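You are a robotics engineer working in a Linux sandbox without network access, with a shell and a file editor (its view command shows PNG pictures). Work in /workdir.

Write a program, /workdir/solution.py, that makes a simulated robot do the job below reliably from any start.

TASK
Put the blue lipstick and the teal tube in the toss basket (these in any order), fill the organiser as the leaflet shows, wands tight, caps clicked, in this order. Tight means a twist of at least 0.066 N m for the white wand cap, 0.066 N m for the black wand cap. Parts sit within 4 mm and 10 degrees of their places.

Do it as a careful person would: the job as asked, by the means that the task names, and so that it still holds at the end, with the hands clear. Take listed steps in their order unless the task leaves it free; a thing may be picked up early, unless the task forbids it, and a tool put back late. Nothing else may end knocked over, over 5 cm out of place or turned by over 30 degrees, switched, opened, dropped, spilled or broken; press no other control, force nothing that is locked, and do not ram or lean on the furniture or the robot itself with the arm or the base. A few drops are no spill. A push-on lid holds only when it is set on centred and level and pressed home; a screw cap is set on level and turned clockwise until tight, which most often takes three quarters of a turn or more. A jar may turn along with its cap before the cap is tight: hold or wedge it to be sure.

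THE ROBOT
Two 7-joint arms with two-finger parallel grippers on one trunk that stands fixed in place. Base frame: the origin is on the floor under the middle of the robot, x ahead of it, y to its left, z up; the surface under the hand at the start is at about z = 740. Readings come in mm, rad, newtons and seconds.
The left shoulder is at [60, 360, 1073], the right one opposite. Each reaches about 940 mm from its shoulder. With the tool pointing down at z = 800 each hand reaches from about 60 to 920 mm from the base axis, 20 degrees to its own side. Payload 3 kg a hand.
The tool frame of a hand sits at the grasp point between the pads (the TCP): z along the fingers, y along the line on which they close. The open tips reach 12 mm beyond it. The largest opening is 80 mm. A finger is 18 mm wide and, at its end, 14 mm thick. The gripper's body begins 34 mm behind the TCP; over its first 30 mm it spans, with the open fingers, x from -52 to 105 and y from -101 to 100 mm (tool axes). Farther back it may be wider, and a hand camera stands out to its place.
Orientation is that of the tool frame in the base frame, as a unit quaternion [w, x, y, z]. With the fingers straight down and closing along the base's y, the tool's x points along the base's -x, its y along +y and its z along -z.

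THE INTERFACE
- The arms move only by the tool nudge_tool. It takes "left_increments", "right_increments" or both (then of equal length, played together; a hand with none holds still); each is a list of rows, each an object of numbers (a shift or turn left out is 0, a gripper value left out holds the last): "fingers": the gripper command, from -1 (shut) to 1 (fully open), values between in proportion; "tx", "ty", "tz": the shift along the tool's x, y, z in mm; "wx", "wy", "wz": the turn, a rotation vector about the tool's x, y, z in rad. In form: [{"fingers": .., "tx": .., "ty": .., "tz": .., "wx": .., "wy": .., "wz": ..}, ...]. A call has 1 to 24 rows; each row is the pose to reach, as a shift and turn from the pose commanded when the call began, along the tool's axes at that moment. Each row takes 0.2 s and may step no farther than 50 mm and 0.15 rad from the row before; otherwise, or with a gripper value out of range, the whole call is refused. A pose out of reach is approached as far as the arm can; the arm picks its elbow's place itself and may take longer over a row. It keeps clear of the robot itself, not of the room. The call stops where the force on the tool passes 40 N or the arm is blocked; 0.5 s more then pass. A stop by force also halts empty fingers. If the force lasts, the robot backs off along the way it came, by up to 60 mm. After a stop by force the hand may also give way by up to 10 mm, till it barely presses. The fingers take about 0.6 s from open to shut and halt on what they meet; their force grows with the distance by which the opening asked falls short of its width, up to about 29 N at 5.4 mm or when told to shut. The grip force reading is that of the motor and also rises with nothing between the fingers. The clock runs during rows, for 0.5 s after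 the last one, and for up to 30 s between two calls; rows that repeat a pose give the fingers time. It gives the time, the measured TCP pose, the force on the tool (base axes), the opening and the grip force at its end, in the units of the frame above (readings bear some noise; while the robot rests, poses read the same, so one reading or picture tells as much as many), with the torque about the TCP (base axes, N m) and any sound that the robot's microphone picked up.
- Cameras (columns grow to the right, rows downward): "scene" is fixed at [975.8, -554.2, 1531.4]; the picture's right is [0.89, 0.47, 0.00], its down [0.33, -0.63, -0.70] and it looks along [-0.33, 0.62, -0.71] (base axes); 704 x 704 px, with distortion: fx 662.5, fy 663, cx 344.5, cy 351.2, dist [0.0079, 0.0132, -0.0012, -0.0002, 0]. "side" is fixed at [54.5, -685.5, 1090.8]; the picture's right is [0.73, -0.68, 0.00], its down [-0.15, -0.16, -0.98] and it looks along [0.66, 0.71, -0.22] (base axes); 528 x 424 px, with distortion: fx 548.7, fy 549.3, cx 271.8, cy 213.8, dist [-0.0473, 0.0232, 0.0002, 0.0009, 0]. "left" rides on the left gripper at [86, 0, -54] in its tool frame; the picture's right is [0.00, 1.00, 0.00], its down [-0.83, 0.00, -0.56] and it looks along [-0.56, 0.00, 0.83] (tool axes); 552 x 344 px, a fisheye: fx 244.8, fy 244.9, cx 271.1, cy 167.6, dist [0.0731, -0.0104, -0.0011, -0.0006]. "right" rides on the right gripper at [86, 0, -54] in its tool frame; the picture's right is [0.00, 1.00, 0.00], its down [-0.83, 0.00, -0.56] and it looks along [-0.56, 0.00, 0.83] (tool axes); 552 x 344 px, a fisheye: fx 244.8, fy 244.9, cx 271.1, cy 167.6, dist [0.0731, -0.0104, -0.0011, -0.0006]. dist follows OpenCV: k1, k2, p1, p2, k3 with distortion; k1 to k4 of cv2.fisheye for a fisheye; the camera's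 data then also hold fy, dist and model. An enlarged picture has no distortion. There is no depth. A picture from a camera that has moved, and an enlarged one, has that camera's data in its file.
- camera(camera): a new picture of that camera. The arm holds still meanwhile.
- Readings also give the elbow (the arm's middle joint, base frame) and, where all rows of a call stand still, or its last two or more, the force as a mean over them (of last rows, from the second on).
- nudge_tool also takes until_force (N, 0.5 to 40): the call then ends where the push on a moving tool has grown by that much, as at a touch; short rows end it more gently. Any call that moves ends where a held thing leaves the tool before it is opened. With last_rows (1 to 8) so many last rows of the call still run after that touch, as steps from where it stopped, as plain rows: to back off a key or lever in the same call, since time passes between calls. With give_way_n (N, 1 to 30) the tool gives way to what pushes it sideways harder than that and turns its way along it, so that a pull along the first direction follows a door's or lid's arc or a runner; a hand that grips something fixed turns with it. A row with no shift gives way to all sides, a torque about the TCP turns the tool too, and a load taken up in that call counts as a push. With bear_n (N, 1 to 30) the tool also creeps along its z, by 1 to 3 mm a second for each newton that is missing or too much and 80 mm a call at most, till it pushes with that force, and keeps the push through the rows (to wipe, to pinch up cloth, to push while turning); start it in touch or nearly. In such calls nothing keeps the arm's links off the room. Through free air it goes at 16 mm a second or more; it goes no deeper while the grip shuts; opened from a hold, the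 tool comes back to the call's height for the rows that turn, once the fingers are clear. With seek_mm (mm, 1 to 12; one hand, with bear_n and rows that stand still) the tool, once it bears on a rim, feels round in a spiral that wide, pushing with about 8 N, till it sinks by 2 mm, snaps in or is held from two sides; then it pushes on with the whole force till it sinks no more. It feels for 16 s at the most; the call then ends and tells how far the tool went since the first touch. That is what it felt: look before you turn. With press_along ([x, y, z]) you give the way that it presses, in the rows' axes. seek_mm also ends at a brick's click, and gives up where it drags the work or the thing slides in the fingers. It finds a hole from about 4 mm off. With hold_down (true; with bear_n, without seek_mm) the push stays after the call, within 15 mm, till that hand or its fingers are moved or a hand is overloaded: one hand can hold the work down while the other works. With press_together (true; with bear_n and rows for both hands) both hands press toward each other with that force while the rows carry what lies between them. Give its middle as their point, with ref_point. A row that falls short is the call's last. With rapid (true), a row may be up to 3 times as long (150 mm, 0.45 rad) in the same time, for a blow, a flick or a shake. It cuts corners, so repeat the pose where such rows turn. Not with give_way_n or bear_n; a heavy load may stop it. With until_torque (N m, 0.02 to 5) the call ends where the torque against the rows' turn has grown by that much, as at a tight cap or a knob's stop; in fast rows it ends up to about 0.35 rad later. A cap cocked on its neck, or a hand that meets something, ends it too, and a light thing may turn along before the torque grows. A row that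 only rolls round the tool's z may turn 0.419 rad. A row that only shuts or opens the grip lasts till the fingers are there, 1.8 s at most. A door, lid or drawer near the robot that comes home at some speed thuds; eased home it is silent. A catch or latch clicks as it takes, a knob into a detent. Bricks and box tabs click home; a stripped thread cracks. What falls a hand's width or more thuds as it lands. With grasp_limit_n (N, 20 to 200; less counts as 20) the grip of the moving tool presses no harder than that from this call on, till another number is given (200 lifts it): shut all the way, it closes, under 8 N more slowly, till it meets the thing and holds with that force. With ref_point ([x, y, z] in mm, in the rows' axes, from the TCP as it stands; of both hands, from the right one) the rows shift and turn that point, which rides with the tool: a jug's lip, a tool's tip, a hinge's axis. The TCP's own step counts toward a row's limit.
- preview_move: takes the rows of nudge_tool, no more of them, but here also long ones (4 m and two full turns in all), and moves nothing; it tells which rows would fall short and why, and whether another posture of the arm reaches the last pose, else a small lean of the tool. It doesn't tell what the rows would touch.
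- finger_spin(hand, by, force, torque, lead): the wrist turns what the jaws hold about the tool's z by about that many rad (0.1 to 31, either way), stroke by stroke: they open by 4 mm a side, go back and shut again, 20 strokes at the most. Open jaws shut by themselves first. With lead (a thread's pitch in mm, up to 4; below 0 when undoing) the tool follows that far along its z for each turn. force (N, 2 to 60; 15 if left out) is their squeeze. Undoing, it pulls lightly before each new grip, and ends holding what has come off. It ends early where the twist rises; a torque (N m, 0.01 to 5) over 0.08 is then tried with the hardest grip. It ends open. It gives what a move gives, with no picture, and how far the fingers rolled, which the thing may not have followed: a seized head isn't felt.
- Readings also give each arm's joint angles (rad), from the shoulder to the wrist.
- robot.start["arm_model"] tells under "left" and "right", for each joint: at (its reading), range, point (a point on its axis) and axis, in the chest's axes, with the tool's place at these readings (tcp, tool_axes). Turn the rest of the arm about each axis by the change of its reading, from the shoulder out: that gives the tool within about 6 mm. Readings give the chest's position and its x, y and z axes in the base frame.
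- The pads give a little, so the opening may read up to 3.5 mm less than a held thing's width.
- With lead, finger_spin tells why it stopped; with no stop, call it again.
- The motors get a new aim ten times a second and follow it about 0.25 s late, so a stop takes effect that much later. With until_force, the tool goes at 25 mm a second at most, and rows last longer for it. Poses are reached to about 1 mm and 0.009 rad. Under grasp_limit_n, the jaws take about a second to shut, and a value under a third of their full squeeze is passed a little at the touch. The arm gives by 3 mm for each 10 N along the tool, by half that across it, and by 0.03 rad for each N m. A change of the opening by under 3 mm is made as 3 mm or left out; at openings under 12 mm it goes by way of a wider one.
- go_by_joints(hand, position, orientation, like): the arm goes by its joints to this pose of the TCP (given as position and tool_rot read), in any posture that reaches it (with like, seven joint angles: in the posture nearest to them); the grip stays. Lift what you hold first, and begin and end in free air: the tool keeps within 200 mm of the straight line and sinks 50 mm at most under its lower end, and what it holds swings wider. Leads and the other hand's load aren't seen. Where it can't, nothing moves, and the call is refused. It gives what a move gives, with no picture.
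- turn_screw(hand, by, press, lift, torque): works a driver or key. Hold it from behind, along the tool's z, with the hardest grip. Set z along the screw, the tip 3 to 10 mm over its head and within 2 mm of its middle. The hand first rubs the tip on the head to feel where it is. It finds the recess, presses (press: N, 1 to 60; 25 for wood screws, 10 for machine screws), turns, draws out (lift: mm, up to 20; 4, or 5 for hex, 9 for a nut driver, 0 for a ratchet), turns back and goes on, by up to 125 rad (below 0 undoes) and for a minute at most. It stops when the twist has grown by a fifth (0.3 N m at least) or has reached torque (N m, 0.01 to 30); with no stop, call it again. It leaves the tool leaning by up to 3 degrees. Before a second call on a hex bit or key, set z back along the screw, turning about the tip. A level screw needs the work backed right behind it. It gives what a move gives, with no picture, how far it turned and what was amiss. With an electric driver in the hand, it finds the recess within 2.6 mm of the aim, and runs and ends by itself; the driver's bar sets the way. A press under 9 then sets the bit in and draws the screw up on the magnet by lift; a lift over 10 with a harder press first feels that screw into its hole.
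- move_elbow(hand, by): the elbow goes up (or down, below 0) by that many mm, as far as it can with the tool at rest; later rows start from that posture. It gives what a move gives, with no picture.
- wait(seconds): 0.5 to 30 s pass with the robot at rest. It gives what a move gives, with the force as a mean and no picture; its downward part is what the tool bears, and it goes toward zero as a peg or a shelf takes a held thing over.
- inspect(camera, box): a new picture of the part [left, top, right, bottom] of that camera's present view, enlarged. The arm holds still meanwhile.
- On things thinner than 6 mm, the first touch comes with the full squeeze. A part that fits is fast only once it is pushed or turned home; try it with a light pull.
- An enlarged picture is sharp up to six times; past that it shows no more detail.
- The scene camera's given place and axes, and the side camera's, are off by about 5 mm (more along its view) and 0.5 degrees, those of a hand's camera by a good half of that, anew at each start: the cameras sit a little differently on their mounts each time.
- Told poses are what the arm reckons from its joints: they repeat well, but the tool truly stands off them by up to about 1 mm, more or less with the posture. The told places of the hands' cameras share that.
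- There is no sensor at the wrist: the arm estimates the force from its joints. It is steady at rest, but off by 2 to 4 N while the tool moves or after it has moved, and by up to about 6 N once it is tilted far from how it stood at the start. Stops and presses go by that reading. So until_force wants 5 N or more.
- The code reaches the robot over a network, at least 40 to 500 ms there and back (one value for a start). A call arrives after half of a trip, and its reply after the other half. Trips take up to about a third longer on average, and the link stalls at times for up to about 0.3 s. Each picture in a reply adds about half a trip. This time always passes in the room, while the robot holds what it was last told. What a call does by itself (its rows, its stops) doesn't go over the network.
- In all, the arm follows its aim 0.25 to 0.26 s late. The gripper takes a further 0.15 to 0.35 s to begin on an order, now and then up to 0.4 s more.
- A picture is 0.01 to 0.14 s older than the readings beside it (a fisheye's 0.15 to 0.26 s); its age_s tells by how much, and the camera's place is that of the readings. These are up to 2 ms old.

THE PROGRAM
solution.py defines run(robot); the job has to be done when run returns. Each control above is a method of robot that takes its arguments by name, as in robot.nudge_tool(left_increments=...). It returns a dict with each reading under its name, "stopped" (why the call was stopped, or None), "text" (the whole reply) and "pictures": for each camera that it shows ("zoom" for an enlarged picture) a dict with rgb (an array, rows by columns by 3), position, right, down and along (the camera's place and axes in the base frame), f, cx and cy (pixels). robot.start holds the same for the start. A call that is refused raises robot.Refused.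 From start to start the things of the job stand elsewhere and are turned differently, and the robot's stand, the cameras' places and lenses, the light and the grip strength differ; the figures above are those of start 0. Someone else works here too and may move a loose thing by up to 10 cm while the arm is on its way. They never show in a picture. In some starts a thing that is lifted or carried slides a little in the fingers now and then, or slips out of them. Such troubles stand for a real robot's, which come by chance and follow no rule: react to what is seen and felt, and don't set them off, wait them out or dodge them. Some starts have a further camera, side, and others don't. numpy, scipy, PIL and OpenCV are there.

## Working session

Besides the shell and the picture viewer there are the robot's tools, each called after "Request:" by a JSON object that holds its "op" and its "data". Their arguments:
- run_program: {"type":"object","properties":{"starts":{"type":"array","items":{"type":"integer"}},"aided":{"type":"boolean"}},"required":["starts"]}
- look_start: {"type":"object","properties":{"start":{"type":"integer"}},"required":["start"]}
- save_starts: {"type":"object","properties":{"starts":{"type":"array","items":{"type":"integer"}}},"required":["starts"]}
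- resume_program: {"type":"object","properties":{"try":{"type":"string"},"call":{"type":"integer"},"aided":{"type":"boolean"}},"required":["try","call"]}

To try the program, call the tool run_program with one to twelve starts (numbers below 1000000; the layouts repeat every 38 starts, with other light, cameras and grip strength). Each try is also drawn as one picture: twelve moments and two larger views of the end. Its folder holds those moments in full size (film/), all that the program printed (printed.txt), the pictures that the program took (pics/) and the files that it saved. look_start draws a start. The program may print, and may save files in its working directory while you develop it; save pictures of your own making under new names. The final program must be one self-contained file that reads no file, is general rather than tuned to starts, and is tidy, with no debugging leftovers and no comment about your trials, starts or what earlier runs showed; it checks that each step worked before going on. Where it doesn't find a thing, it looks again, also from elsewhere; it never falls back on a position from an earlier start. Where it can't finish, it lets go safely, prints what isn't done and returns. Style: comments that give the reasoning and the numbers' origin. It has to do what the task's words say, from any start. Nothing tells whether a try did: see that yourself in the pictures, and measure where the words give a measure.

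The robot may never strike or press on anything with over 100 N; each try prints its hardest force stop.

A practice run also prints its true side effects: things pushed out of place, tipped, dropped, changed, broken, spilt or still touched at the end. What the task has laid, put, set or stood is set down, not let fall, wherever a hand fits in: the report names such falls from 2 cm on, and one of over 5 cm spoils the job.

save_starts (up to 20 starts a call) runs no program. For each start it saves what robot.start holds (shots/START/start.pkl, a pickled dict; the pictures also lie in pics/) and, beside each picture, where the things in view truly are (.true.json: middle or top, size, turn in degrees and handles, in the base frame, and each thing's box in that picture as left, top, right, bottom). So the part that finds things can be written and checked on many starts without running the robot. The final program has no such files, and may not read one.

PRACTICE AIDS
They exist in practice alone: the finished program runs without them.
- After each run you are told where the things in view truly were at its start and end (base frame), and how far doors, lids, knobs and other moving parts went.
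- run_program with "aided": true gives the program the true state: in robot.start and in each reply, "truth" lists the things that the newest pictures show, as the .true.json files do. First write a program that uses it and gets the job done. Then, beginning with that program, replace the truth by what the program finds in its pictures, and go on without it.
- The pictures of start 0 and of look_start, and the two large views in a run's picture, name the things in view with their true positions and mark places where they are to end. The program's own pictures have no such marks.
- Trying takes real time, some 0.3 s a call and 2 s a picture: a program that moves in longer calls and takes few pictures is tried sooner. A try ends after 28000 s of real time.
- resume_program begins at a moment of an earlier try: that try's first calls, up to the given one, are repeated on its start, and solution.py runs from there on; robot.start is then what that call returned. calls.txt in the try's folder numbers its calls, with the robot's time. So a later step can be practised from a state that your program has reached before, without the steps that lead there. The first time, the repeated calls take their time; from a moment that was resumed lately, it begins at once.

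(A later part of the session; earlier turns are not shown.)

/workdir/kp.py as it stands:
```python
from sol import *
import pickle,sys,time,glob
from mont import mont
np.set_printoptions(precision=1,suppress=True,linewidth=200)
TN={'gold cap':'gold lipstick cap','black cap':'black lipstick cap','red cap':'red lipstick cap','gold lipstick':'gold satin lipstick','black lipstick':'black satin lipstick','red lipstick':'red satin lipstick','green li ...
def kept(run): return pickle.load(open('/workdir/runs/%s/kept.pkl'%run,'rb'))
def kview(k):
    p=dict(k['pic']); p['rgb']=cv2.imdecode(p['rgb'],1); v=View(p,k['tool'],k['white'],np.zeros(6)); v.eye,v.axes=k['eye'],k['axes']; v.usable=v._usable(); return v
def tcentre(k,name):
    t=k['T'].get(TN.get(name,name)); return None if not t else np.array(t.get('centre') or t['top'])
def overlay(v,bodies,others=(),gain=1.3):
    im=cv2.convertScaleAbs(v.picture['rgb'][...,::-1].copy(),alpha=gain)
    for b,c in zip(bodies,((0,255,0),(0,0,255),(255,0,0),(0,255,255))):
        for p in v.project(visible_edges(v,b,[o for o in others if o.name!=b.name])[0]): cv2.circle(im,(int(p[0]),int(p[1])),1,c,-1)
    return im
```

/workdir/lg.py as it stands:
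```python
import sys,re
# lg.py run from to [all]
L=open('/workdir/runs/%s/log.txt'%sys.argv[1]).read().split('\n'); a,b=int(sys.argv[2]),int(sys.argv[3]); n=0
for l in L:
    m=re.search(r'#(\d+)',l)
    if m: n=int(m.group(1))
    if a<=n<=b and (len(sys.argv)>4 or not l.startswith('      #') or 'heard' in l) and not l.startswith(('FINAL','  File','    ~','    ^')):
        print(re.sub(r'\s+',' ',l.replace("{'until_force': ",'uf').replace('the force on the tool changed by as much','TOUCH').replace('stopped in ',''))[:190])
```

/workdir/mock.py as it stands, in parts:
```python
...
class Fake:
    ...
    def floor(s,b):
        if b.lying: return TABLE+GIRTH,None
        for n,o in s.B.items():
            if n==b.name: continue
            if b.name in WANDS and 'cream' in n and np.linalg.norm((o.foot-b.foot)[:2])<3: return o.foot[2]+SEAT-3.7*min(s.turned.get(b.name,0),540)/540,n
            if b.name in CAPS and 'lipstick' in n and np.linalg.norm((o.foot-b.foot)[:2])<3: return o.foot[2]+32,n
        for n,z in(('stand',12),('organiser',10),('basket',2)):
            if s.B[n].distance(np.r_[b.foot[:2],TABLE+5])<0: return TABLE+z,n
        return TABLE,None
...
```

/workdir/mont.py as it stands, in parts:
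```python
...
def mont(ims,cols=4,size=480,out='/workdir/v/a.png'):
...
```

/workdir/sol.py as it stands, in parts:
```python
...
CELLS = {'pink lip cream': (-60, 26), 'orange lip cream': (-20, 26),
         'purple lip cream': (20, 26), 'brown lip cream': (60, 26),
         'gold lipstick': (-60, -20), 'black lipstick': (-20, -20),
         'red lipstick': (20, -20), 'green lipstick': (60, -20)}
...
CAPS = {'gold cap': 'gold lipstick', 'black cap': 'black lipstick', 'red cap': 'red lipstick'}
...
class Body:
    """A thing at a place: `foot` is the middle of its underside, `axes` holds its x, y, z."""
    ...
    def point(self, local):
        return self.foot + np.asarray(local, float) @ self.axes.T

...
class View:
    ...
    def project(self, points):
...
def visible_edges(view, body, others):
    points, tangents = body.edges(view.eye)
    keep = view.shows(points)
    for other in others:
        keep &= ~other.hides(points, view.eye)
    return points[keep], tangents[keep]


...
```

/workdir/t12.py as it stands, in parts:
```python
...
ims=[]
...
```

```bash
cd /workdir; python lg.py 020_start17 372 406 a; python lg.py 020_start17 500 600 | head -40; cat mont.py; cat > sh.py <<'EOF'
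# sh.py run n1 n2 ... : overlay of kept views with those call numbers
from kp import *
K=kept(sys.argv[1]); ims=[]
for k in K:
    if str(k['n']) in sys.argv[2:] or k['tag'] in sys.argv[2:]:
        v=kview(k); B=[Body(*b) for b in k['bodies']]; O=[Body(*b) for b in k['others']]
        if ims and ims[-1][0]==k['n'] and k['bodies']: ims[-1][2]+=B[-1:]
        else: ims.append([k['n'],v,B[-1:],O])
mont([overlay(v,B,O) for n,v,B,O in ims],'v/sh.png',cols=min(3,len(ims)),size=520) if 0 else None
out=[cv2.resize(overlay(v,B,O),(520,520) if v.rgb.shape[0]==v.rgb.shape[1] else (520,324)) for n,v,B,O in ims]
while len(out)%min(3,len(out)): out.append(out[0]*0)
c=min(3,len(out)); cv2.imwrite('v/sh.png',np.vstack([np.hstack(out[i:i+c]) for i in range(0,len(out),c)]))
EOF
python sh.py 020_start17 $(python lg.py 020_start17 385 403 | grep examine_load | grep -o '#[0-9]*' | tr -d '#') 443
```

```text
 #372 r 3 rows f=-0.39 [628.6, 150.2, 846.7] y-183 F [-0.1, -0.1, -0.4] M 0.01 gap 24.5 J 0.4 0.5 -0.4 -2.2 e1175 
 #373 r 3 rows [628.2, 150.1, 876.1] y-183 F [-0.5, -1.1, -1.3] M -0.08 gap 24.5 J 0.4 0.5 -0.4 -2.2 e1189 
 #376 examine white wand cap q 0.82 shift [ 0.5 -0. -0. ] err [-1. -0.2 0.1] dyaw -0 ttilt 0 like 0.78
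== #376 t=764 black wand cap
 #377 r 21 rows [692.5, -180.0, 888.4] y60 F [0.0, 0.0, -0.3] M -0.02 gap 24.5 J 0.2 0.1 -0.1 -0.7 e1299 
 #380 examine black wand cap q 0.77 shift [ 0.7 0.9 -0. ] like 0.83
 route to purple lip cream right [ 694. -178.6 832. ] yaw 95 tilt 0 cost 0.3
 #381 r 3 rows f=-0.28 [692.5, -179.8, 888.6] y60 F [0.4, 0.3, 0.1] M 0.01 gap 29.2 J 0.2 0.1 -0.1 -0.7 e1299 
 #382 r 10 rows [694.4, -178.5, 862.7] y-265 F [-0.2, 0.2, 0.1] M 0.06 gap 29.2 J 0.1 0.2 -0.2 -1.3 e1287 
 #384 examine black wand cap q 0.75 shift [0.4 1.2 0. ] like 0.86
 #385 r 1 rows [694.6, -177.3, 860.9] y-265 F [0.6, -0.4, 0.8] M 0.13 gap 29.2 J 0.1 0.2 -0.2 -1.3 e1284 
 #386 r 6 rows uf8} [694.2, -177.1, 832.5] y-266 F [-1.4, -0.7, 1.3] M 0.1 gap 29.2 J 0.1 0.2 -0.2 -1.3 e1272 
 #387 r 3 rows {'grasp_limit_n': 200} f=-1.00 [694.2, -177.3, 832.3] y-266 F [-1.3, -0.8, 1.4] M 0.1 gap 18.4 J 0.1 0.2 -0.2 -1.3 e1272 
 #389 r 6 rows [693.5, -177.6, 887.5] y-266 F [0.7, 0.3, -1.4] M -0.09 gap 18.4 J 0.1 0.2 -0.2 -1.3 e1297 
 #390 r 12 rows [630.2, 70.3, 943.9] y89 F [0.0, -1.2, 1.0] M -0.11 gap 18.4 J 0.4 0.3 -0.2 -0.8 e1275 
 #393 examine_load black wand cap q 0.82 shift [-1.1 1. -1.3] like 0.19
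 #393 examine purple lip cream q 0.63 shift [-0.4 -0.4 0. ] err [-0.6 -0.2 0. ] dyaw 7 ttilt 0 like 0.00
 #394 r 2 rows [627.9, 69.6, 907.1] y90 F [0.2, -0.6, 0.3] M -0.11 gap 18.4 J 0.4 0.3 -0.2 -0.8 e1262 
 #397 examine_load black wand cap q 0.86 shift [0.1 0. 0.1] like 0.15
 #397 examine purple lip cream q 0.65 shift [-0.4 -1.3 0. ] err [-1. -1.5 0. ] dyaw 2 ttilt 0 like 0.00
 #398 r 2 rows [628.5, 68.5, 906.1] y90 F [0.2, -0.2, 0.5] M -0.01 gap 18.4 J 0.4 0.3 -0.2 -0.8 e1264 
 #399 r 3 rows uf6} [627.1, 69.0, 903.6] y90 F [1.1, -0.3, 0.6] M 0.04 gap 18.4 J 0.4 0.3 -0.2 -0.8 e1264 
 #400 r 2 rows uf6} [627.1, 68.9, 901.2] y90 F [0.3, 0.5, 0.7] M 0.06 gap 18.4 J 0.4 0.3 -0.2 -0.8 e1263 
 #401 r 2 rows uf6} [627.4, 68.2, 898.3] y90 F [0.4, 0.4, 0.6] M 0.13 gap 18.4 J 0.4 0.3 -0.2 -0.8 e1261 
 #402 r 2 rows uf6} [627.4, 68.3, 896.1] y90 F [0.3, 0.2, 0.8] M 0.17 gap 18.4 J 0.4 0.3 -0.2 -0.8 e1261 
 #403 r 2 rows uf6} [627.8, 69.0, 895.9] y90 F [0.5, -0.9, 5.5] M 0.1 gap 18.4 J 0.4 0.3 -0.2 -0.8 e1260 
 #404 r 2 rows uf6} [628.3, 69.3, 895.8] y90 F [-0.1, -1.4, 8.8] M 0.11 gap 18.4 J 0.4 0.3 -0.2 -0.8 e1259 
 lower (0, 0) above 48.6 tip off [1. 0.6] yaw 90 tilt -0 
 #405 r 1 rows [627.0, 68.4, 896.3] y90 F [1.0, -0.2, -0.3] M 0.01 gap 18.4 J 0.4 0.3 -0.2 -0.8 e1261 
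 #406 r 2 rows uf6} [627.8, 69.6, 895.9] y90 F [0.3, -1.8, 4.3] M 0.02 gap 18.4 J 0.4 0.3 -0.2 -0.8 e1260 
 #501 examine black wand cap q 0.74 shift [ 0.2 -0.4 -0. ] like 0.85
 found [821.5 88. 740. ] missing [] []
== #543 t=1052 black wand cap
 #546 examine black wand cap q 0.79 shift [-0.3 -0.8 0. ] like 0.81
 route to purple lip cream right [ 695.3 -180.2 832. ] yaw 92 tilt 0 cost 0.3
 #550 examine black wand cap q 0.83 shift [0.4 1.1 0. ] like 0.85
 #558 examine_load black wand cap q 0.36 shift [-0.1 0.2 -0.3] like 0.17
 #558 examine purple lip cream q 0.62 shift [0.4 1.3 0. ] err [-0.6 -0.2 0. ] dyaw -7 ttilt 0 like 0.00
 #561 examine_load black wand cap q 0.56 shift [-0.3 -0.2 -0.1] like 0.18
 #561 examine purple lip cream q 0.57 shift [0.3 0.2 0. ] err [-0.3 -0. 0. ] dyaw -9 ttilt 0 like -0.00
 lower (0, 0) above -0.9 tip off [-0.2 0.2] yaw 90 tilt -0 
 #573 examine black wand cap q 0.82 shift [-1.4 -0.8 -0. ] like 0.33
 stroke right [626.1 69.4 849.7] yaw 180 tilt 0 cost 2.3 180
 #578 examine black wand cap q 0.80 shift [ 0.7 0.4 -0. ] like 0.05
 stroke done False yaw 0 tip z 764.8
 #598 examine black wand cap q 0.77 shift [-0.5 -0.7 -0. ] like 0.13
 stroke right [626.8 69.3 848.5] yaw 180 tilt 0 cost 2.3 180
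import sys,cv2,numpy as np
def mont(ims,cols=4,size=480,out='/workdir/v/a.png'):
    o=[]
    for i in ims:
        if isinstance(i,str): i=cv2.imread(i)
        k=size/max(i.shape[:2]); i=cv2.resize(i,None,fx=k,fy=k,interpolation=cv2.INTER_AREA if k<1 else cv2.INTER_CUBIC)
        o.append(i)
    H=max(i.shape[0] for i in o); W=max(i.shape[1] for i in o)
    o=[np.pad(i,((0,H-i.shape[0]),(0,W-i.shape[1]),(0,0))) for i in o]
    while len(o)%cols: o.append(o[0]*0)
    cv2.imwrite(out,np.vstack([np.hstack(o[i:i+cols]) for i in range(0,len(o),cols)]))
if __name__=='__main__': mont(sys.argv[3:],int(sys.argv[1]),int(sys.argv[2]))
```

View /workdir/v/sh.png

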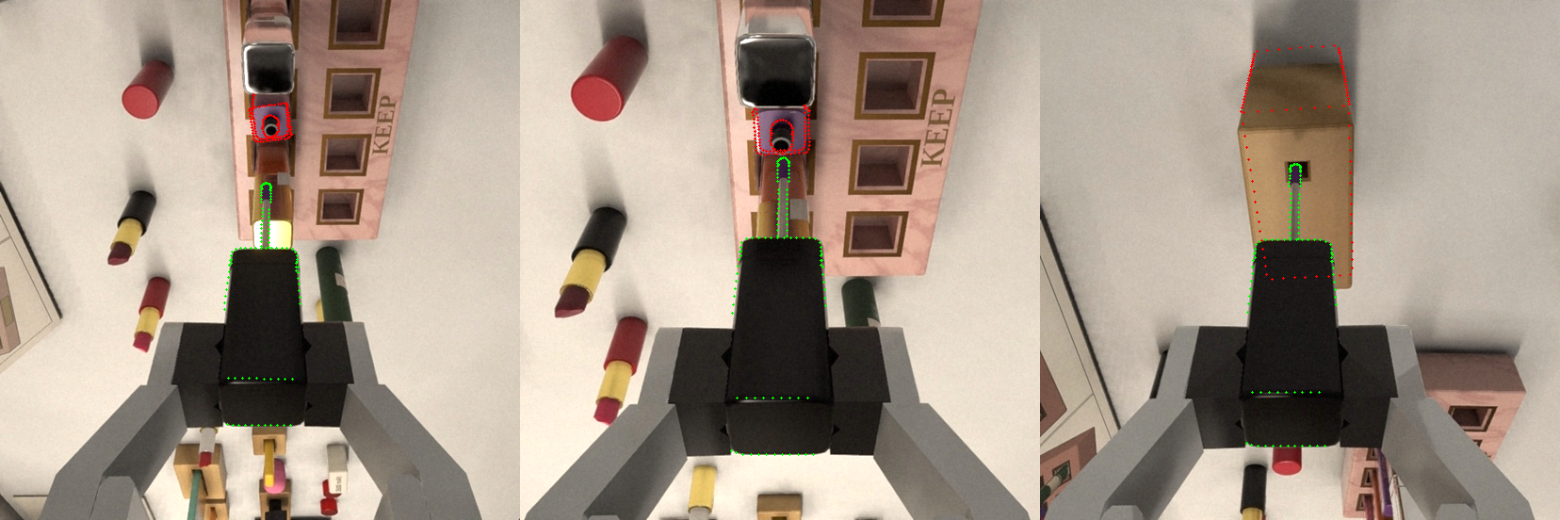

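```bash
cd /workdir; cat > t22.py <<'EOF'
from kp import *
ims=[]
for run in sorted(glob.glob('runs/020_*/kept.pkl')):
    K=kept(run.split('/')[1]); prev=None
    for k in K:
        if k['tag']=='examine' and prev and prev['n']==k['n'] and 'wand' in prev['bodies'][-1][0] and 'cream' in k['bodies'][-1][0]:
            W=Body(*prev['bodies'][-1]); B=Body(*k['bodies'][-1])
            if W.foot[2]<840:
                v=kview(k); c=v.project(B.point(66*Z)); s=70
                M=np.array([[3,0,150-3*c[0]],[0,3,150-3*c[1]]]); im=cv2.warpAffine(cv2.convertScaleAbs(v.picture['rgb'][...,::-1].copy(),alpha=1.6),M,(300,300),flags=cv2.INTER_CUBIC)
                for b,col in((W,(0,255,0)),(B,(0,0,255))):
                    for p in v.project(visible_edges(v,b,[])[0]): cv2.circle(im,tuple(np.rint(M@[*p,1]).astype(int).tolist()),1,col,-1)
                cv2.putText(im,run[8:16]+str(k['n']),(3,14),0,.5,(255,255,0)); ims.append(im)
        prev=k
mont(ims,5,300)
EOF
python t22.py; grep -h "^  lower" runs/020_*/log.txt | awk '{print $2,$3}' | sort | uniq -c
```

```text
      4 (-0.8, 0)
      2 (-1.7, 0)
      2 (-2.6, 0)
      2 (0, -0.8)
    112 (0, 0)
      3 (0, 0.8)
     10 (0.8, 0)
      2 (1.7, 0)
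      2 (2.6, 0)
```

View /workdir/v/a.png

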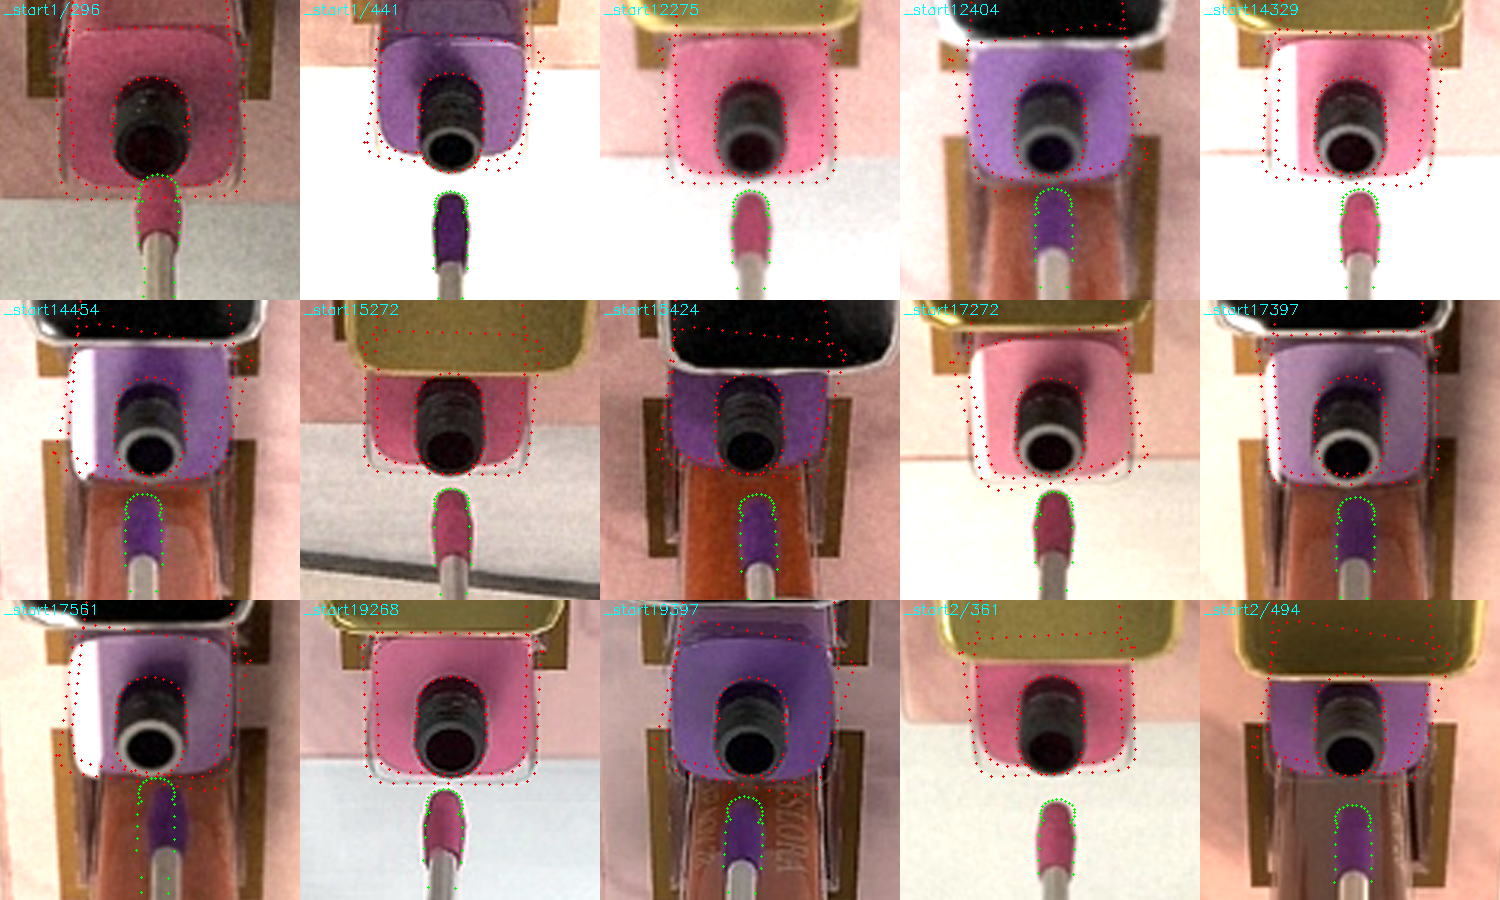

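```bash
cd /workdir; cat > top.py <<'EOF'
from mock import *
from mont import mont
def plot(B,sheet,title):
    im=np.full((800,720,3),235,np.uint8); f=lambda p:(int(520-p[1]*.9),int(800-(p[0]-250)*.95))
    col={'blue':(255,0,0),'teal':(160,160,0),'pink':(200,120,255),'purple':(200,0,150),'orange':(0,130,255),'brown':(40,80,130),'white':(255,255,255),'black':(0,0,0),'gold':(0,190,220),'red':(0,0,255),'green':(0,130,0),'organiser':(170,170,220),'basket':(120,120,120),'stand':(80,150,200)}
    for p in sheet[::3]: cv2.circle(im,f(p),1,(150,150,150),-1)
    for n,b in sorted(B.items(),key=lambda x:x[0] not in('organiser','basket','stand')):
        cv2.fillConvexPoly(im,cv2.convexHull(np.array([f(p) for p in b.skin])),col[n.split()[0]])
        if n in CAPS: cv2.putText(im,'c',f(b.foot+(5,-12,0)),0,.6,(0,0,0))
    for n,c in CELLS.items(): cv2.circle(im,f(B['organiser'].point((*c,0))),6,col[n.split()[0]],1)
    for s in(1,-1): cv2.circle(im,f((60,360*s)),int(800*.92),(0,180,0),1)
    cv2.putText(im,title,(10,30),0,1,(0,0,0),2); return im[:660]
if __name__=='__main__':
    ims=[]
    for n in sys.argv[1:]:
        F=Fake(int(n),0,0,None); ims.append(plot(F.B,F.sheet,n)); print(n,F.B['organiser'].foot.round(),round(F.B['organiser'].yaw),F.leaflet[0].round())
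    mont(ims,3,620)
EOF
python top.py 5 7 16 28 29 34
```

```text
5 [763.  53. 740.] -176 [872. -26. 740.]
7 [803. 186. 740.] 4 [914. 196. 740.]
16 [806. 154. 740.] 180 [920. 184. 740.]
28 [823.  10. 740.] 87 [921.  34. 740.]
29 [764. 108. 740.] -92 [897.  58. 740.]
34 [707.  10. 740.] -27 [919.  40. 740.]
```

View /workdir/v/a.png

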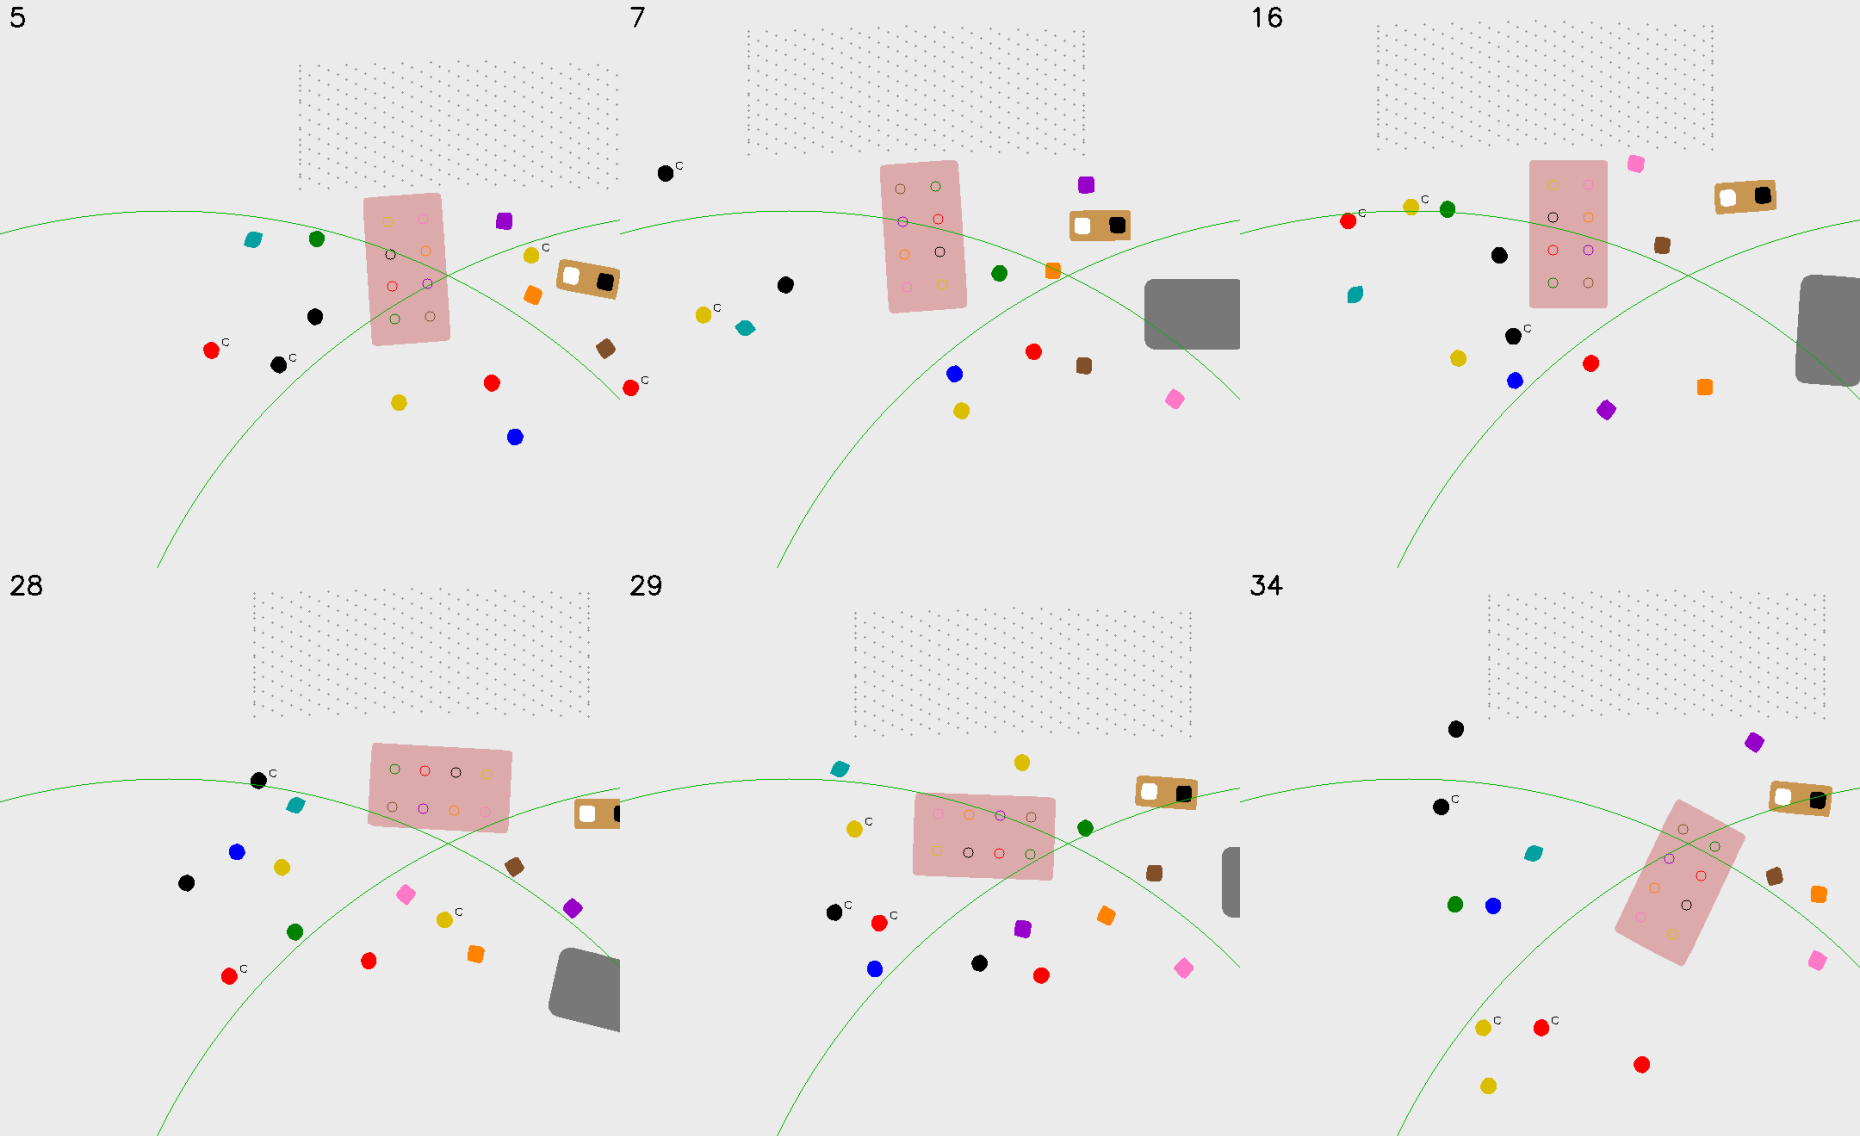

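```bash
cd /workdir; python lg.py 020_start14 155 172 a;  python lg.py 020_start14 205 225 | head -8; echo; python lg.py 020_start2 112 150 a; echo;  python lg.py 020_start12 500 514 a
```

```text
 #155 r 22 rows [750.8, -62.0, 890.6] y60 F [-0.9, -0.5, 1.2] M -0.07 gap 20.3 J 0.1 0.5 -0.5 -0.4 e1207 
 #157 examine orange lip cream q 0.76 shift [-0.1 0.9 -0. ] err [0.7 0.4 0. ] dyaw 0 ttilt 0 like 0.45
 route to organiser right [750.7 -61.6 830. ] yaw 78 tilt 0 cost 0.5
 #158 r 3 rows f=-0.28 [750.8, -62.0, 890.7] y60 F [-1.0, -0.3, 1.2] M -0.05 gap 29.3 J 0.1 0.5 -0.5 -0.4 e1207 
 #159 r 8 rows [750.2, -61.9, 861.9] y78 F [-1.8, -1.1, 0.1] M 0.06 gap 29.3 J 0.0 0.6 -0.6 -0.7 e1190 
 #162 examine orange lip cream q 0.84 shift [-0.1 -0.2 0. ] err [0.6 0.2 0. ] dyaw 1 ttilt 0 like 0.66
 #163 r 1 rows [750.8, -61.5, 860.2] y79 F [-2.0, -0.3, 0.3] M 0.03 gap 29.3 J 0.0 0.6 -0.6 -0.7 e1189 
 #164 r 7 rows uf8} [750.5, -62.0, 830.0] y79 F [0.4, -0.6, 1.5] M 0.11 gap 29.3 J 0.0 0.6 -0.6 -0.7 e1174 
 #165 r 3 rows {'grasp_limit_n': 200} f=-1.00 [750.4, -62.2, 829.7] y79 F [0.3, -0.8, 1.7] M 0.11 gap 18.6 J 0.0 0.6 -0.6 -0.7 e1174 
 #167 r 3 rows [750.5, -62.5, 850.6] y79 F [-1.6, -1.1, -0.2] M -0.06 gap 0.0 J 0.0 0.6 -0.6 -0.7 e1184 ['row 3 (right hand): the held thing left the tool; the comma']
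 TROUBLE #167 the orange lip cream slipped out of the fingers
 #169 r 3 rows f=-0.40 [750.5, -62.4, 850.6] y79 F [-1.6, -1.1, -0.2] M -0.06 gap 23.9 J 0.0 0.6 -0.6 -0.7 e1184 
 #170 r 9 rows [750.2, -63.1, 939.9] y79 F [-1.9, -2.5, -0.2] M -0.06 gap 23.9 J 0.0 0.6 -0.5 -0.7 e1222 
 #171 l 3 rows f=1.00 [329.7, 500.2, 1029.4] y-0 F [-0.5, 1.2, -2.2] M 0.08 gap 80.0 J -0.1 -0.3 -0.3 -0.3 e1348 
 #172 r 21 rows [330.5, -499.0, 1029.8] y0 F [-1.1, -0.1, 0.8] M -0.03 gap 23.9 J -0.7 0.2 0.2 -0.6 e1355 
 found [824.2 70. 740. ] missing [] []
== #212 t=401 orange lip cream
 #215 examine orange lip cream q 0.77 shift [-0.7 0.8 -0. ] err [ 0.8 -0.1 -0. ] dyaw -0 ttilt 0 like 0.44
 route to organiser right [750.8 -61.1 830. ] yaw 79 tilt 0 cost 0.5
 #219 examine orange lip cream q 0.82 shift [ 0.1 -0.1 0. ] err [ 0.9 -0.2 -0. ] dyaw 0 ttilt 0 like 0.60

 #112 r 4 rows [708.2, -288.1, 830.4] y50 F [-1.5, 1.3, -1.3] M -0.08 gap 20.4 J -0.1 0.2 -0.2 -0.7 e1276 
 #113 r 8 rows [706.8, -264.1, 889.3] y60 F [0.2, 1.4, -0.5] M -0.16 gap 20.4 J -0.1 0.3 -0.2 -0.8 e1300 
 basket area blue lipstick 204
== #115 t=262 teal tube
 #116 r 18 rows [329.4, -499.7, 1029.1] y-0 F [-1.1, 1.0, -0.3] M -0.18 gap 20.4 J -0.5 0.0 0.0 -0.5 e1359 
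 #117 l 17 rows [680.1, 391.6, 889.8] y-30 F [0.1, 0.4, 1.1] M 0.05 gap 20.4 J -0.1 0.1 -0.1 -0.5 e1322 
 #120 examine teal tube q 0.55 shift [1. 0.1 0. ] err [1. 1.6 0. ] dyaw 1 ttilt 0 like 0.76
 route to basket left [681. 391.6 798. ] yaw -62 tilt 35 cost 2.5
 #121 l 3 rows f=-0.28 [680.2, 391.7, 890.2] y-30 F [0.1, 0.4, 1.5] M 0.06 gap 29.2 J -0.1 0.1 -0.1 -0.5 e1322 
 #122 l 12 rows [680.8, 391.3, 847.1] y-63 F [1.1, 0.4, 0.5] M -0.04 gap 29.2 J -0.8 0.7 0.5 -1.8 e1290 
 #125 examine teal tube q 0.51 shift [-0.1 -0.4 -0. ] err [0.9 1.2 0. ] dyaw 0 ttilt 0 like 0.70
 #126 l 1 rows [680.6, 391.8, 845.4] y-63 F [0.1, 1.5, 0.5] M 0.02 gap 29.2 J -0.8 0.7 0.5 -1.8 e1288 
 #127 l 10 rows uf8} [681.7, 390.8, 797.9] y-63 F [-0.2, 1.8, -0.6] M 0.22 gap 29.2 J -0.7 0.6 0.5 -1.8 e1258 
 #128 l 3 rows {'grasp_limit_n': 20} f=-1.00 [681.6, 390.7, 798.0] y-63 F [-0.2, 1.8, -0.7] M 0.22 gap 10.4 J -0.7 0.6 0.5 -1.8 e1258 
 #130 l 3 rows [681.3, 390.2, 817.0] y-63 F [-0.1, 2.0, -0.5] M -0.03 gap 10.4 J -0.7 0.7 0.5 -1.8 e1270 
 #131 l 20 rows [641.6, -184.4, 923.9] y-40 F [1.9, 0.9, 1.6] M 0.09 gap 10.4 J 0.9 -0.2 0.3 -0.1 e1249 
 #133 examine_load teal tube q 0.44 shift [-0.3 -0.1 -0.4] err [1.1 1.1 0.4] dyaw -0 ttilt 2 like 0.27
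 #133 examine basket q 0.55 shift [ 4. -1.5 -0. ] err [ 3.3 -0.2 -2. ] dyaw 0 ttilt None 
 TROUBLE #133 the hand has no room to put the teal tube
 #135 l 2 rows [642.0, -184.4, 939.6] y-40 F [2.0, 2.3, -0.9] M -0.42 gap 10.4 J 0.9 -0.2 0.3 -0.1 e1256 
 #136 l 14 rows [389.7, -21.0, 820.3] y-90 F [0.4, 2.5, 0.6] M 0.25 gap 10.4 J -0.3 1.1 0.8 -1.8 e1282 
 #138 examine_load teal tube q 0.48 shift [-0.4 -0.1 0.1] err [ 0.4 0.7 -1. ] dyaw 0 ttilt 2 like 0.27
 #139 l 2 rows [390.8, -20.9, 819.5] y-90 F [0.9, 2.0, 0.8] M 0.21 gap 10.4 J -0.3 1.1 0.8 -1.8 e1281 
 #140 l 10 rows uf6} [391.3, -20.9, 798.0] y-90 F [-0.8, 1.8, 0.6] M 0.42 gap 10.4 J -0.3 1.1 0.8 -1.9 e1257 ['row 9 (left hand): TOUCH']
 lower (0, 0) above -0.3 tip off [ 0.6 -0.3] yaw -90 tilt 35 err [-0.1 0.8 -0.3] dyaw 0 ttilt 2
 #141 l 3 rows f=-0.59 [391.2, -20.9, 798.0] y-90 F [-1.4, 1.8, 0.5] M 0.43 gap 16.6 J -0.3 1.1 0.8 -1.9 e1258 
 #142 l 6 rows [390.8, -21.0, 849.4] y-90 F [-0.2, 2.3, -0.1] M -0.05 gap 16.6 J -0.3 1.2 0.8 -1.8 e1313 
 #145 examine teal tube q 0.43 shift [ 0.2 0.2 -0. ] err [ 0.7 0.9 -0. ] dyaw 1 ttilt 0 like 0.92
 #146 l 3 rows f=1.00 [390.8, -21.3, 849.3] y-90 F [-0.3, 2.2, 0.0] M -0.05 gap 79.5 J -0.3 1.2 0.8 -1.8 e1311 
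 #147 l 21 rows [418.3, 184.7, 1001.0] y0 F [-0.7, 0.4, 1.3] M 0.02 gap 79.5 J -2.0 2.4 -0.4 0.8 e1383 
 #150 l 13 rows [330.1, 500.0, 1029.6] y0 F [0.9, -1.2, 1.9] M 0.04 gap 79.5 J -2.6 2.2 -0.9 0.3 e1223 

 #500 l 6 rows {'until_torque': 0.2} [502.8, 207.3, 846.6] y-102 F [0.1, -2.2, 0.9] M 0.04 gap 18.2 J -0.6 0.9 -0.5 -1.1 e1354 
 stroke done False yaw -102 tip z 762.7
 #501 l 3 rows f=-0.40 [502.7, 207.1, 846.6] y-101 F [1.4, -0.9, 0.6] M 0.04 gap 24.3 J -0.6 0.9 -0.5 -1.1 e1354 
 #502 l 4 rows [503.1, 207.7, 876.9] y-101 F [1.7, 0.3, 0.9] M 0.0 gap 24.3 J -0.7 1.0 -0.4 -1.2 e1369 
 #505 examine black wand cap q 0.84 shift [-0.1 1.4 -0. ] like 0.45
 stroke left [501.9 208.3 846.8] yaw -10 tilt 0 cost 2.5 180
 #506 l 3 rows f=-0.32 [502.9, 207.3, 876.9] y-101 F [1.6, -0.2, 0.9] M 0.0 gap 27.5 J -0.7 1.0 -0.4 -1.2 e1369 
 #507 l 18 rows [501.6, 208.4, 873.7] y-10 F [1.5, -0.7, 1.4] M 0.08 gap 27.5 J -0.6 0.9 -0.3 0.4 e1371 
 #509 examine black wand cap q 0.87 shift [ 0.3 0.1 -0. ] like 0.82
 #510 l 1 rows [502.6, 207.9, 871.8] y-11 F [0.7, -0.2, -0.5] M -0.03 gap 27.5 J -0.6 0.9 -0.3 0.4 e1370 
 #511 l 6 rows uf8} [503.0, 208.4, 860.5] y-11 F [0.4, -1.4, 0.3] M 0.01 gap 27.5 J -0.5 0.8 -0.4 0.4 e1366 ['row 5 (left hand): TOUCH']
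 TROUBLE #511 a move was stopped: row 5 (left hand): TOUCH as was asked; the commanded pose now lies on the row's line, as far along as the tool got
 #513 l 3 rows f=-0.19 [503.0, 208.5, 860.6] y-11 F [0.0, -1.0, 1.1] M 0.06 gap 32.3 J -0.5 0.8 -0.4 0.4 e1366 
 #514 l 8 rows [502.4, 208.8, 939.8] y-11 F [1.4, 0.5, -0.8] M -0.07 gap 32.3 J -0.6 1.0 0.1 0.1 e1391 
```

```bash
cd /workdir; for s in 12 1 2 14; do echo "- $s"; grep -E "^  stroke|^== .*wand" runs/020_start$s/log.txt | cut -c1-90; done; python lg.py 020_start12 440 480 a | cut -c1-150
```

```text
- 12
== #257 t=600 white wand cap
  stroke left [464.8 140.2 849.7] yaw 61 tilt 0 cost 1.8 180
  stroke done False yaw -118 tip z 764.7
  stroke left [463.5 138.3 848.5] yaw 63 tilt 0 cost 1.7 180
  stroke done False yaw -118 tip z 763.8
  stroke left [463.5 138.4 847.3] yaw 63 tilt 0 cost 1.7 180
  stroke done False yaw -118 tip z 762.2
  stroke left [463.5 138.3 846.1] yaw 63 tilt 0 cost 1.8 180
  stroke done True yaw 59 tip z 761.9
== #386 t=861 black wand cap
  stroke left [503.1 210.1 849.7] yaw 61 tilt 0 cost 1.9 180
  stroke done True yaw -106 tip z 764.7
  stroke left [502.3 208.8 848.6] yaw -105 tilt 0 cost 3.6 90
  stroke done False yaw -195 tip z 764.3
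  stroke left [501.8 208.6 848. ] yaw 73 tilt 0 cost 1.7 180
  stroke done False yaw -102 tip z 762.7
  stroke left [501.9 208.3 846.8] yaw -10 tilt 0 cost 2.5 180
== #555 t=1219 black wand cap
  stroke right [502.2 208.4 846.8] yaw 169 tilt 0 cost 2.5 180
  stroke done True yaw 60 tip z 762.1
- 1
== #277 t=614 white wand cap
  stroke left [694.8 113.2 849.7] yaw -25 tilt 0 cost 2.3 180
  stroke done False yaw -205 tip z 765.3
  stroke left [692.9 112.3 848.5] yaw -24 tilt 0 cost 1.6 180
  stroke done True yaw -187 tip z 763.4
  stroke left [692.8 113.  847.4] yaw -7 tilt 0 cost 1.6 180
  stroke done False yaw -187 tip z 762.6
  stroke left [692.2 112.4 846.2] yaw -7 tilt 0 cost 1.8 180
  stroke done True yaw -25 tip z 761.8
== #421 t=900 black wand cap
  stroke left [765.7  79.  849.7] yaw -25 tilt 0 cost 2.4 180
  stroke done True yaw -33 tip z 765.5
  stroke left [764.7  79.7 849.6] yaw -33 tilt 0 cost 1.8 180
  stroke done False yaw -213 tip z 765.2
  stroke left [764.8  78.5 848.4] yaw -34 tilt 0 cost 1.8 180
  stroke done False yaw -213 tip z 764.0
  stroke left [765.   78.9 847.2] yaw -33 tilt 0 cost 1.8 180
  stroke done True yaw -198 tip z 762.5
- 2
== #341 t=731 white wand cap
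  stroke left [609.6  -6.4 849.7] yaw -30 tilt 0 cost 1.4 180
  stroke done False yaw -214 tip z 764.8
  stroke left [606.4  -4.6 848.5] yaw -32 tilt 0 cost 1.5 180
  stroke done False yaw -210 tip z 763.7
  stroke left [607.1  -3.6 847.3] yaw -29 tilt 0 cost 1.6 180
  stroke done False yaw -206 tip z 762.1
  stroke left [606.5  -3.9 846.1] yaw -27 tilt 0 cost 1.8 180
  stroke done True yaw -36 tip z 762.0
== #472 t=991 black wand cap
  stroke right [538.5  42.  849.7] yaw 146 tilt 0 cost 1.6 180
  stroke done False yaw -35 tip z 764.5
  stroke right [538.7  40.8 848.5] yaw 146 tilt 0 cost 1.5 180
  stroke done False yaw -35 tip z 763.8
  stroke right [538.7  39.9 847.3] yaw 146 tilt 0 cost 1.6 180
  stroke done False yaw -33 tip z 762.4
  stroke right [538.8  40.1 846.1] yaw 149 tilt 0 cost 1.8 180
  stroke done True yaw 144 tip z 762.0
- 14
== #311 t=573 white wand cap
  stroke right [659.1 113.  849.7] yaw 181 tilt 0 cost 2.9 180
  stroke done False yaw 1 tip z 765.4
  stroke right [659.  116.  848.5] yaw 182 tilt 0 cost 2.0 180
  stroke done False yaw 2 tip z 763.8
  stroke right [659.4 116.2 847.3] yaw 183 tilt 0 cost 2.1 180
  stroke done False yaw 3 tip z 762.7
  stroke right [659.4 116.  846.1] yaw 184 tilt 0 cost 2.3 180
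  stroke done True yaw 178 tip z 762.5
== #435 t=788 black wand cap
  stroke right [659.6  33.2 849.7] yaw 91 tilt 0 cost 3.2 90
  stroke done False yaw 1 tip z 765.1
  stroke right [660.   35.2 849.1] yaw 182 tilt 0 cost 2.1 180
  stroke done False yaw 1 tip z 764.1
  stroke right [659.8  36.2 847.9] yaw 182 tilt 0 cost 2.4 180
  stroke done False yaw 4 tip z 763.3
  stroke right [660.3  36.1 846.7] yaw 184 tilt 0 cost 2.4 180
  stroke done True yaw 87 tip z 762.2
 #440 l 6 rows {'until_torque': 0.2} [502.5, 208.1, 848.8] y-52 F [0.8, 0.6, 0.9] M -0.09 gap 18.2 J -0.9 1.1 -0.8 -0.0 e1337 
 #441 l 6 rows {'until_torque': 0.2} [502.5, 208.1, 848.8] y-69 F [1.7, 0.6, 2.0] M 0.22 gap 18.2 J -0.9 1.1 -0.9 -0.3 e1329 ['row 6 (left hand): the 
 #442 l 6 rows {'until_torque': 0.2} [502.5, 208.1, 848.7] y-74 F [1.0, -0.3, 2.6] M 0.12 gap 18.2 J -0.9 1.1 -0.9 -0.4 e1329 
 #443 l 6 rows {'until_torque': 0.2} [502.4, 208.1, 848.6] y-92 F [0.8, 0.4, 1.5] M -0.02 gap 18.2 J -0.9 1.2 -0.9 -0.6 e1322 
 #444 l 6 rows {'until_torque': 0.2} [502.1, 207.9, 848.6] y-110 F [0.1, 1.1, 1.5] M 0.12 gap 18.2 J -1.0 1.2 -1.0 -0.9 e1310 
 #445 l 6 rows {'until_torque': 0.2} [502.1, 207.9, 848.6] y-120 F [1.1, 0.9, 1.3] M 0.15 gap 18.2 J -1.0 1.2 -1.0 -1.1 e1306 
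 #446 l 6 rows {'until_torque': 0.2} [502.1, 208.0, 848.5] y-124 F [2.0, 0.1, 0.2] M 0.15 gap 18.2 J -1.0 1.2 -1.0 -1.1 e1304 
 #447 l 6 rows [502.1, 208.0, 848.5] y-106 F [0.7, 0.8, 0.9] M 0.14 gap 18.2 J -1.0 1.2 -1.0 -0.9 e1313 
 stroke done True yaw -106 tip z 764.7
 #448 l 3 rows f=-0.40 [502.2, 208.0, 848.5] y-106 F [0.7, 0.5, 1.1] M 0.14 gap 24.3 J -1.0 1.2 -1.0 -0.9 e1313 
 #449 l 4 rows [502.1, 208.3, 878.5] y-106 F [0.3, 0.3, 0.4] M -0.01 gap 24.3 J -1.1 1.3 -0.9 -0.9 e1326 
 #452 examine black wand cap q 0.83 shift [ 0.1 1. -0. ] like 0.35
 stroke left [502.3 208.8 848.6] yaw -105 tilt 0 cost 3.6 90
 #453 l 3 rows f=-0.32 [502.2, 208.0, 878.4] y-106 F [0.2, 0.4, 0.5] M -0.01 gap 27.5 J -1.1 1.3 -0.9 -0.9 e1326 
 #454 l 2 rows [503.0, 208.9, 875.8] y-105 F [1.3, 0.4, 0.7] M 0.19 gap 27.5 J -1.1 1.3 -0.9 -0.9 e1325 
 #456 examine black wand cap q 0.84 shift [-0.2 0.1 -0. ] like 0.48
 #457 l 1 rows [501.3, 209.1, 873.6] y-105 F [2.0, 0.9, 0.6] M 0.0 gap 27.5 J -1.1 1.3 -0.9 -0.9 e1327 
 #458 l 6 rows uf8} [502.1, 208.2, 849.1] y-105 F [0.9, -0.1, 0.2] M -0.05 gap 27.5 J -1.0 1.2 -1.0 -0.9 e1316 
 #459 l 3 rows {'grasp_limit_n': 200} f=-1.00 [502.2, 208.4, 849.2] y-105 F [0.7, 0.1, 0.2] M -0.05 gap 18.2 J -1.0 1.2 -1.0 -0.9 e1316 
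 #461 l 1 rows [502.3, 208.3, 849.1] y-105 F [0.7, 0.3, 3.0] M -0.05 gap 18.2 J -1.0 1.2 -1.0 -0.9 e1316 
 #462 l 6 rows {'until_torque': 0.2} [502.3, 208.4, 849.2] y-113 F [0.8, 0.9, 0.8] M 0.01 gap 18.2 J -1.0 1.2 -1.0 -1.0 e1309 ['row 4 (left hand): the
 #463 l 6 rows {'until_torque': 0.2} [502.3, 208.3, 849.2] y-117 F [1.0, -1.0, 1.8] M 0.02 gap 18.2 J -1.0 1.2 -1.0 -1.0 e1307 
 #464 l 6 rows {'until_torque': 0.2} [502.3, 208.5, 849.2] y-135 F [-0.5, 1.6, 1.8] M 0.15 gap 18.2 J -1.0 1.3 -1.0 -1.3 e1300 
 #465 l 6 rows {'until_torque': 0.2} [502.3, 208.6, 849.1] y-153 F [1.3, 0.4, 0.4] M 0.16 gap 18.2 J -1.0 1.3 -1.1 -1.6 e1289 
 #466 l 6 rows {'until_torque': 0.2} [502.6, 208.6, 849.0] y-171 F [0.8, -0.6, 0.6] M 0.02 gap 18.2 J -1.1 1.3 -1.1 -1.9 e1280 
 #467 l 6 rows {'until_torque': 0.2} [502.2, 208.4, 849.0] y-189 F [3.2, 0.7, -0.3] M -0.06 gap 18.2 J -1.1 1.3 -1.2 -2.2 e1269 
 #468 l 6 rows {'until_torque': 0.2} [502.4, 208.6, 848.9] y-195 F [2.4, 0.0, 0.5] M 0.13 gap 18.2 J -1.1 1.3 -1.2 -2.3 e1265 
 stroke done False yaw -195 tip z 764.3
 #469 l 3 rows f=-0.40 [502.4, 208.6, 848.8] y-195 F [2.0, 0.1, 0.3] M 0.12 gap 24.3 J -1.1 1.3 -1.2 -2.3 e1265 
 #470 l 3 rows [502.2, 208.9, 877.7] y-195 F [1.4, -0.6, 0.7] M 0.09 gap 24.3 J -1.1 1.4 -1.1 -2.3 e1278 
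 #472 examine black wand cap q 0.79 shift [-1.4 0.4 -0. ] like 0.35
 stroke left [501.8 208.6 848. ] yaw 73 tilt 0 cost 1.7 180
 #473 l 3 rows f=-0.32 [502.1, 209.0, 877.6] y-195 F [1.3, -0.5, 0.5] M 0.1 gap 27.5 J -1.1 1.4 -1.1 -2.3 e1278 
 #474 l 24 rows [381.8, 414.0, 1030.3] y-58 F [-0.5, -0.3, 0.6] M 0.0 gap 27.5 J -2.5 2.3 -0.7 -0.6 e1306 
 #475 l 11 rows [330.2, 500.3, 1030.2] y-0 F [2.2, -0.7, 0.8] M -0.04 gap 27.5 J -2.6 2.2 -0.9 0.3 e1226 
 unwind #476 left [-0.218, -0.775, -0.262, 2.848, -0.208, 1.066, -0.305] []
 #477 l 18 rows [502.3, 208.7, 875.2] y73 F [1.3, -0.9, -0.7] M 0.18 gap 27.5 J -0.2 0.5 -0.1 1.7 e1376 
 #479 examine black wand cap q 0.82 shift [ 0.9 -0. -0. ] like 0.06
 #480 l 1 rows [502.5, 209.0, 873.1] y79 F [0.6, -0.5, -0.2] M -0.01 gap 27.5 J -0.2 0.5 -0.1 1.8 e1375 
```

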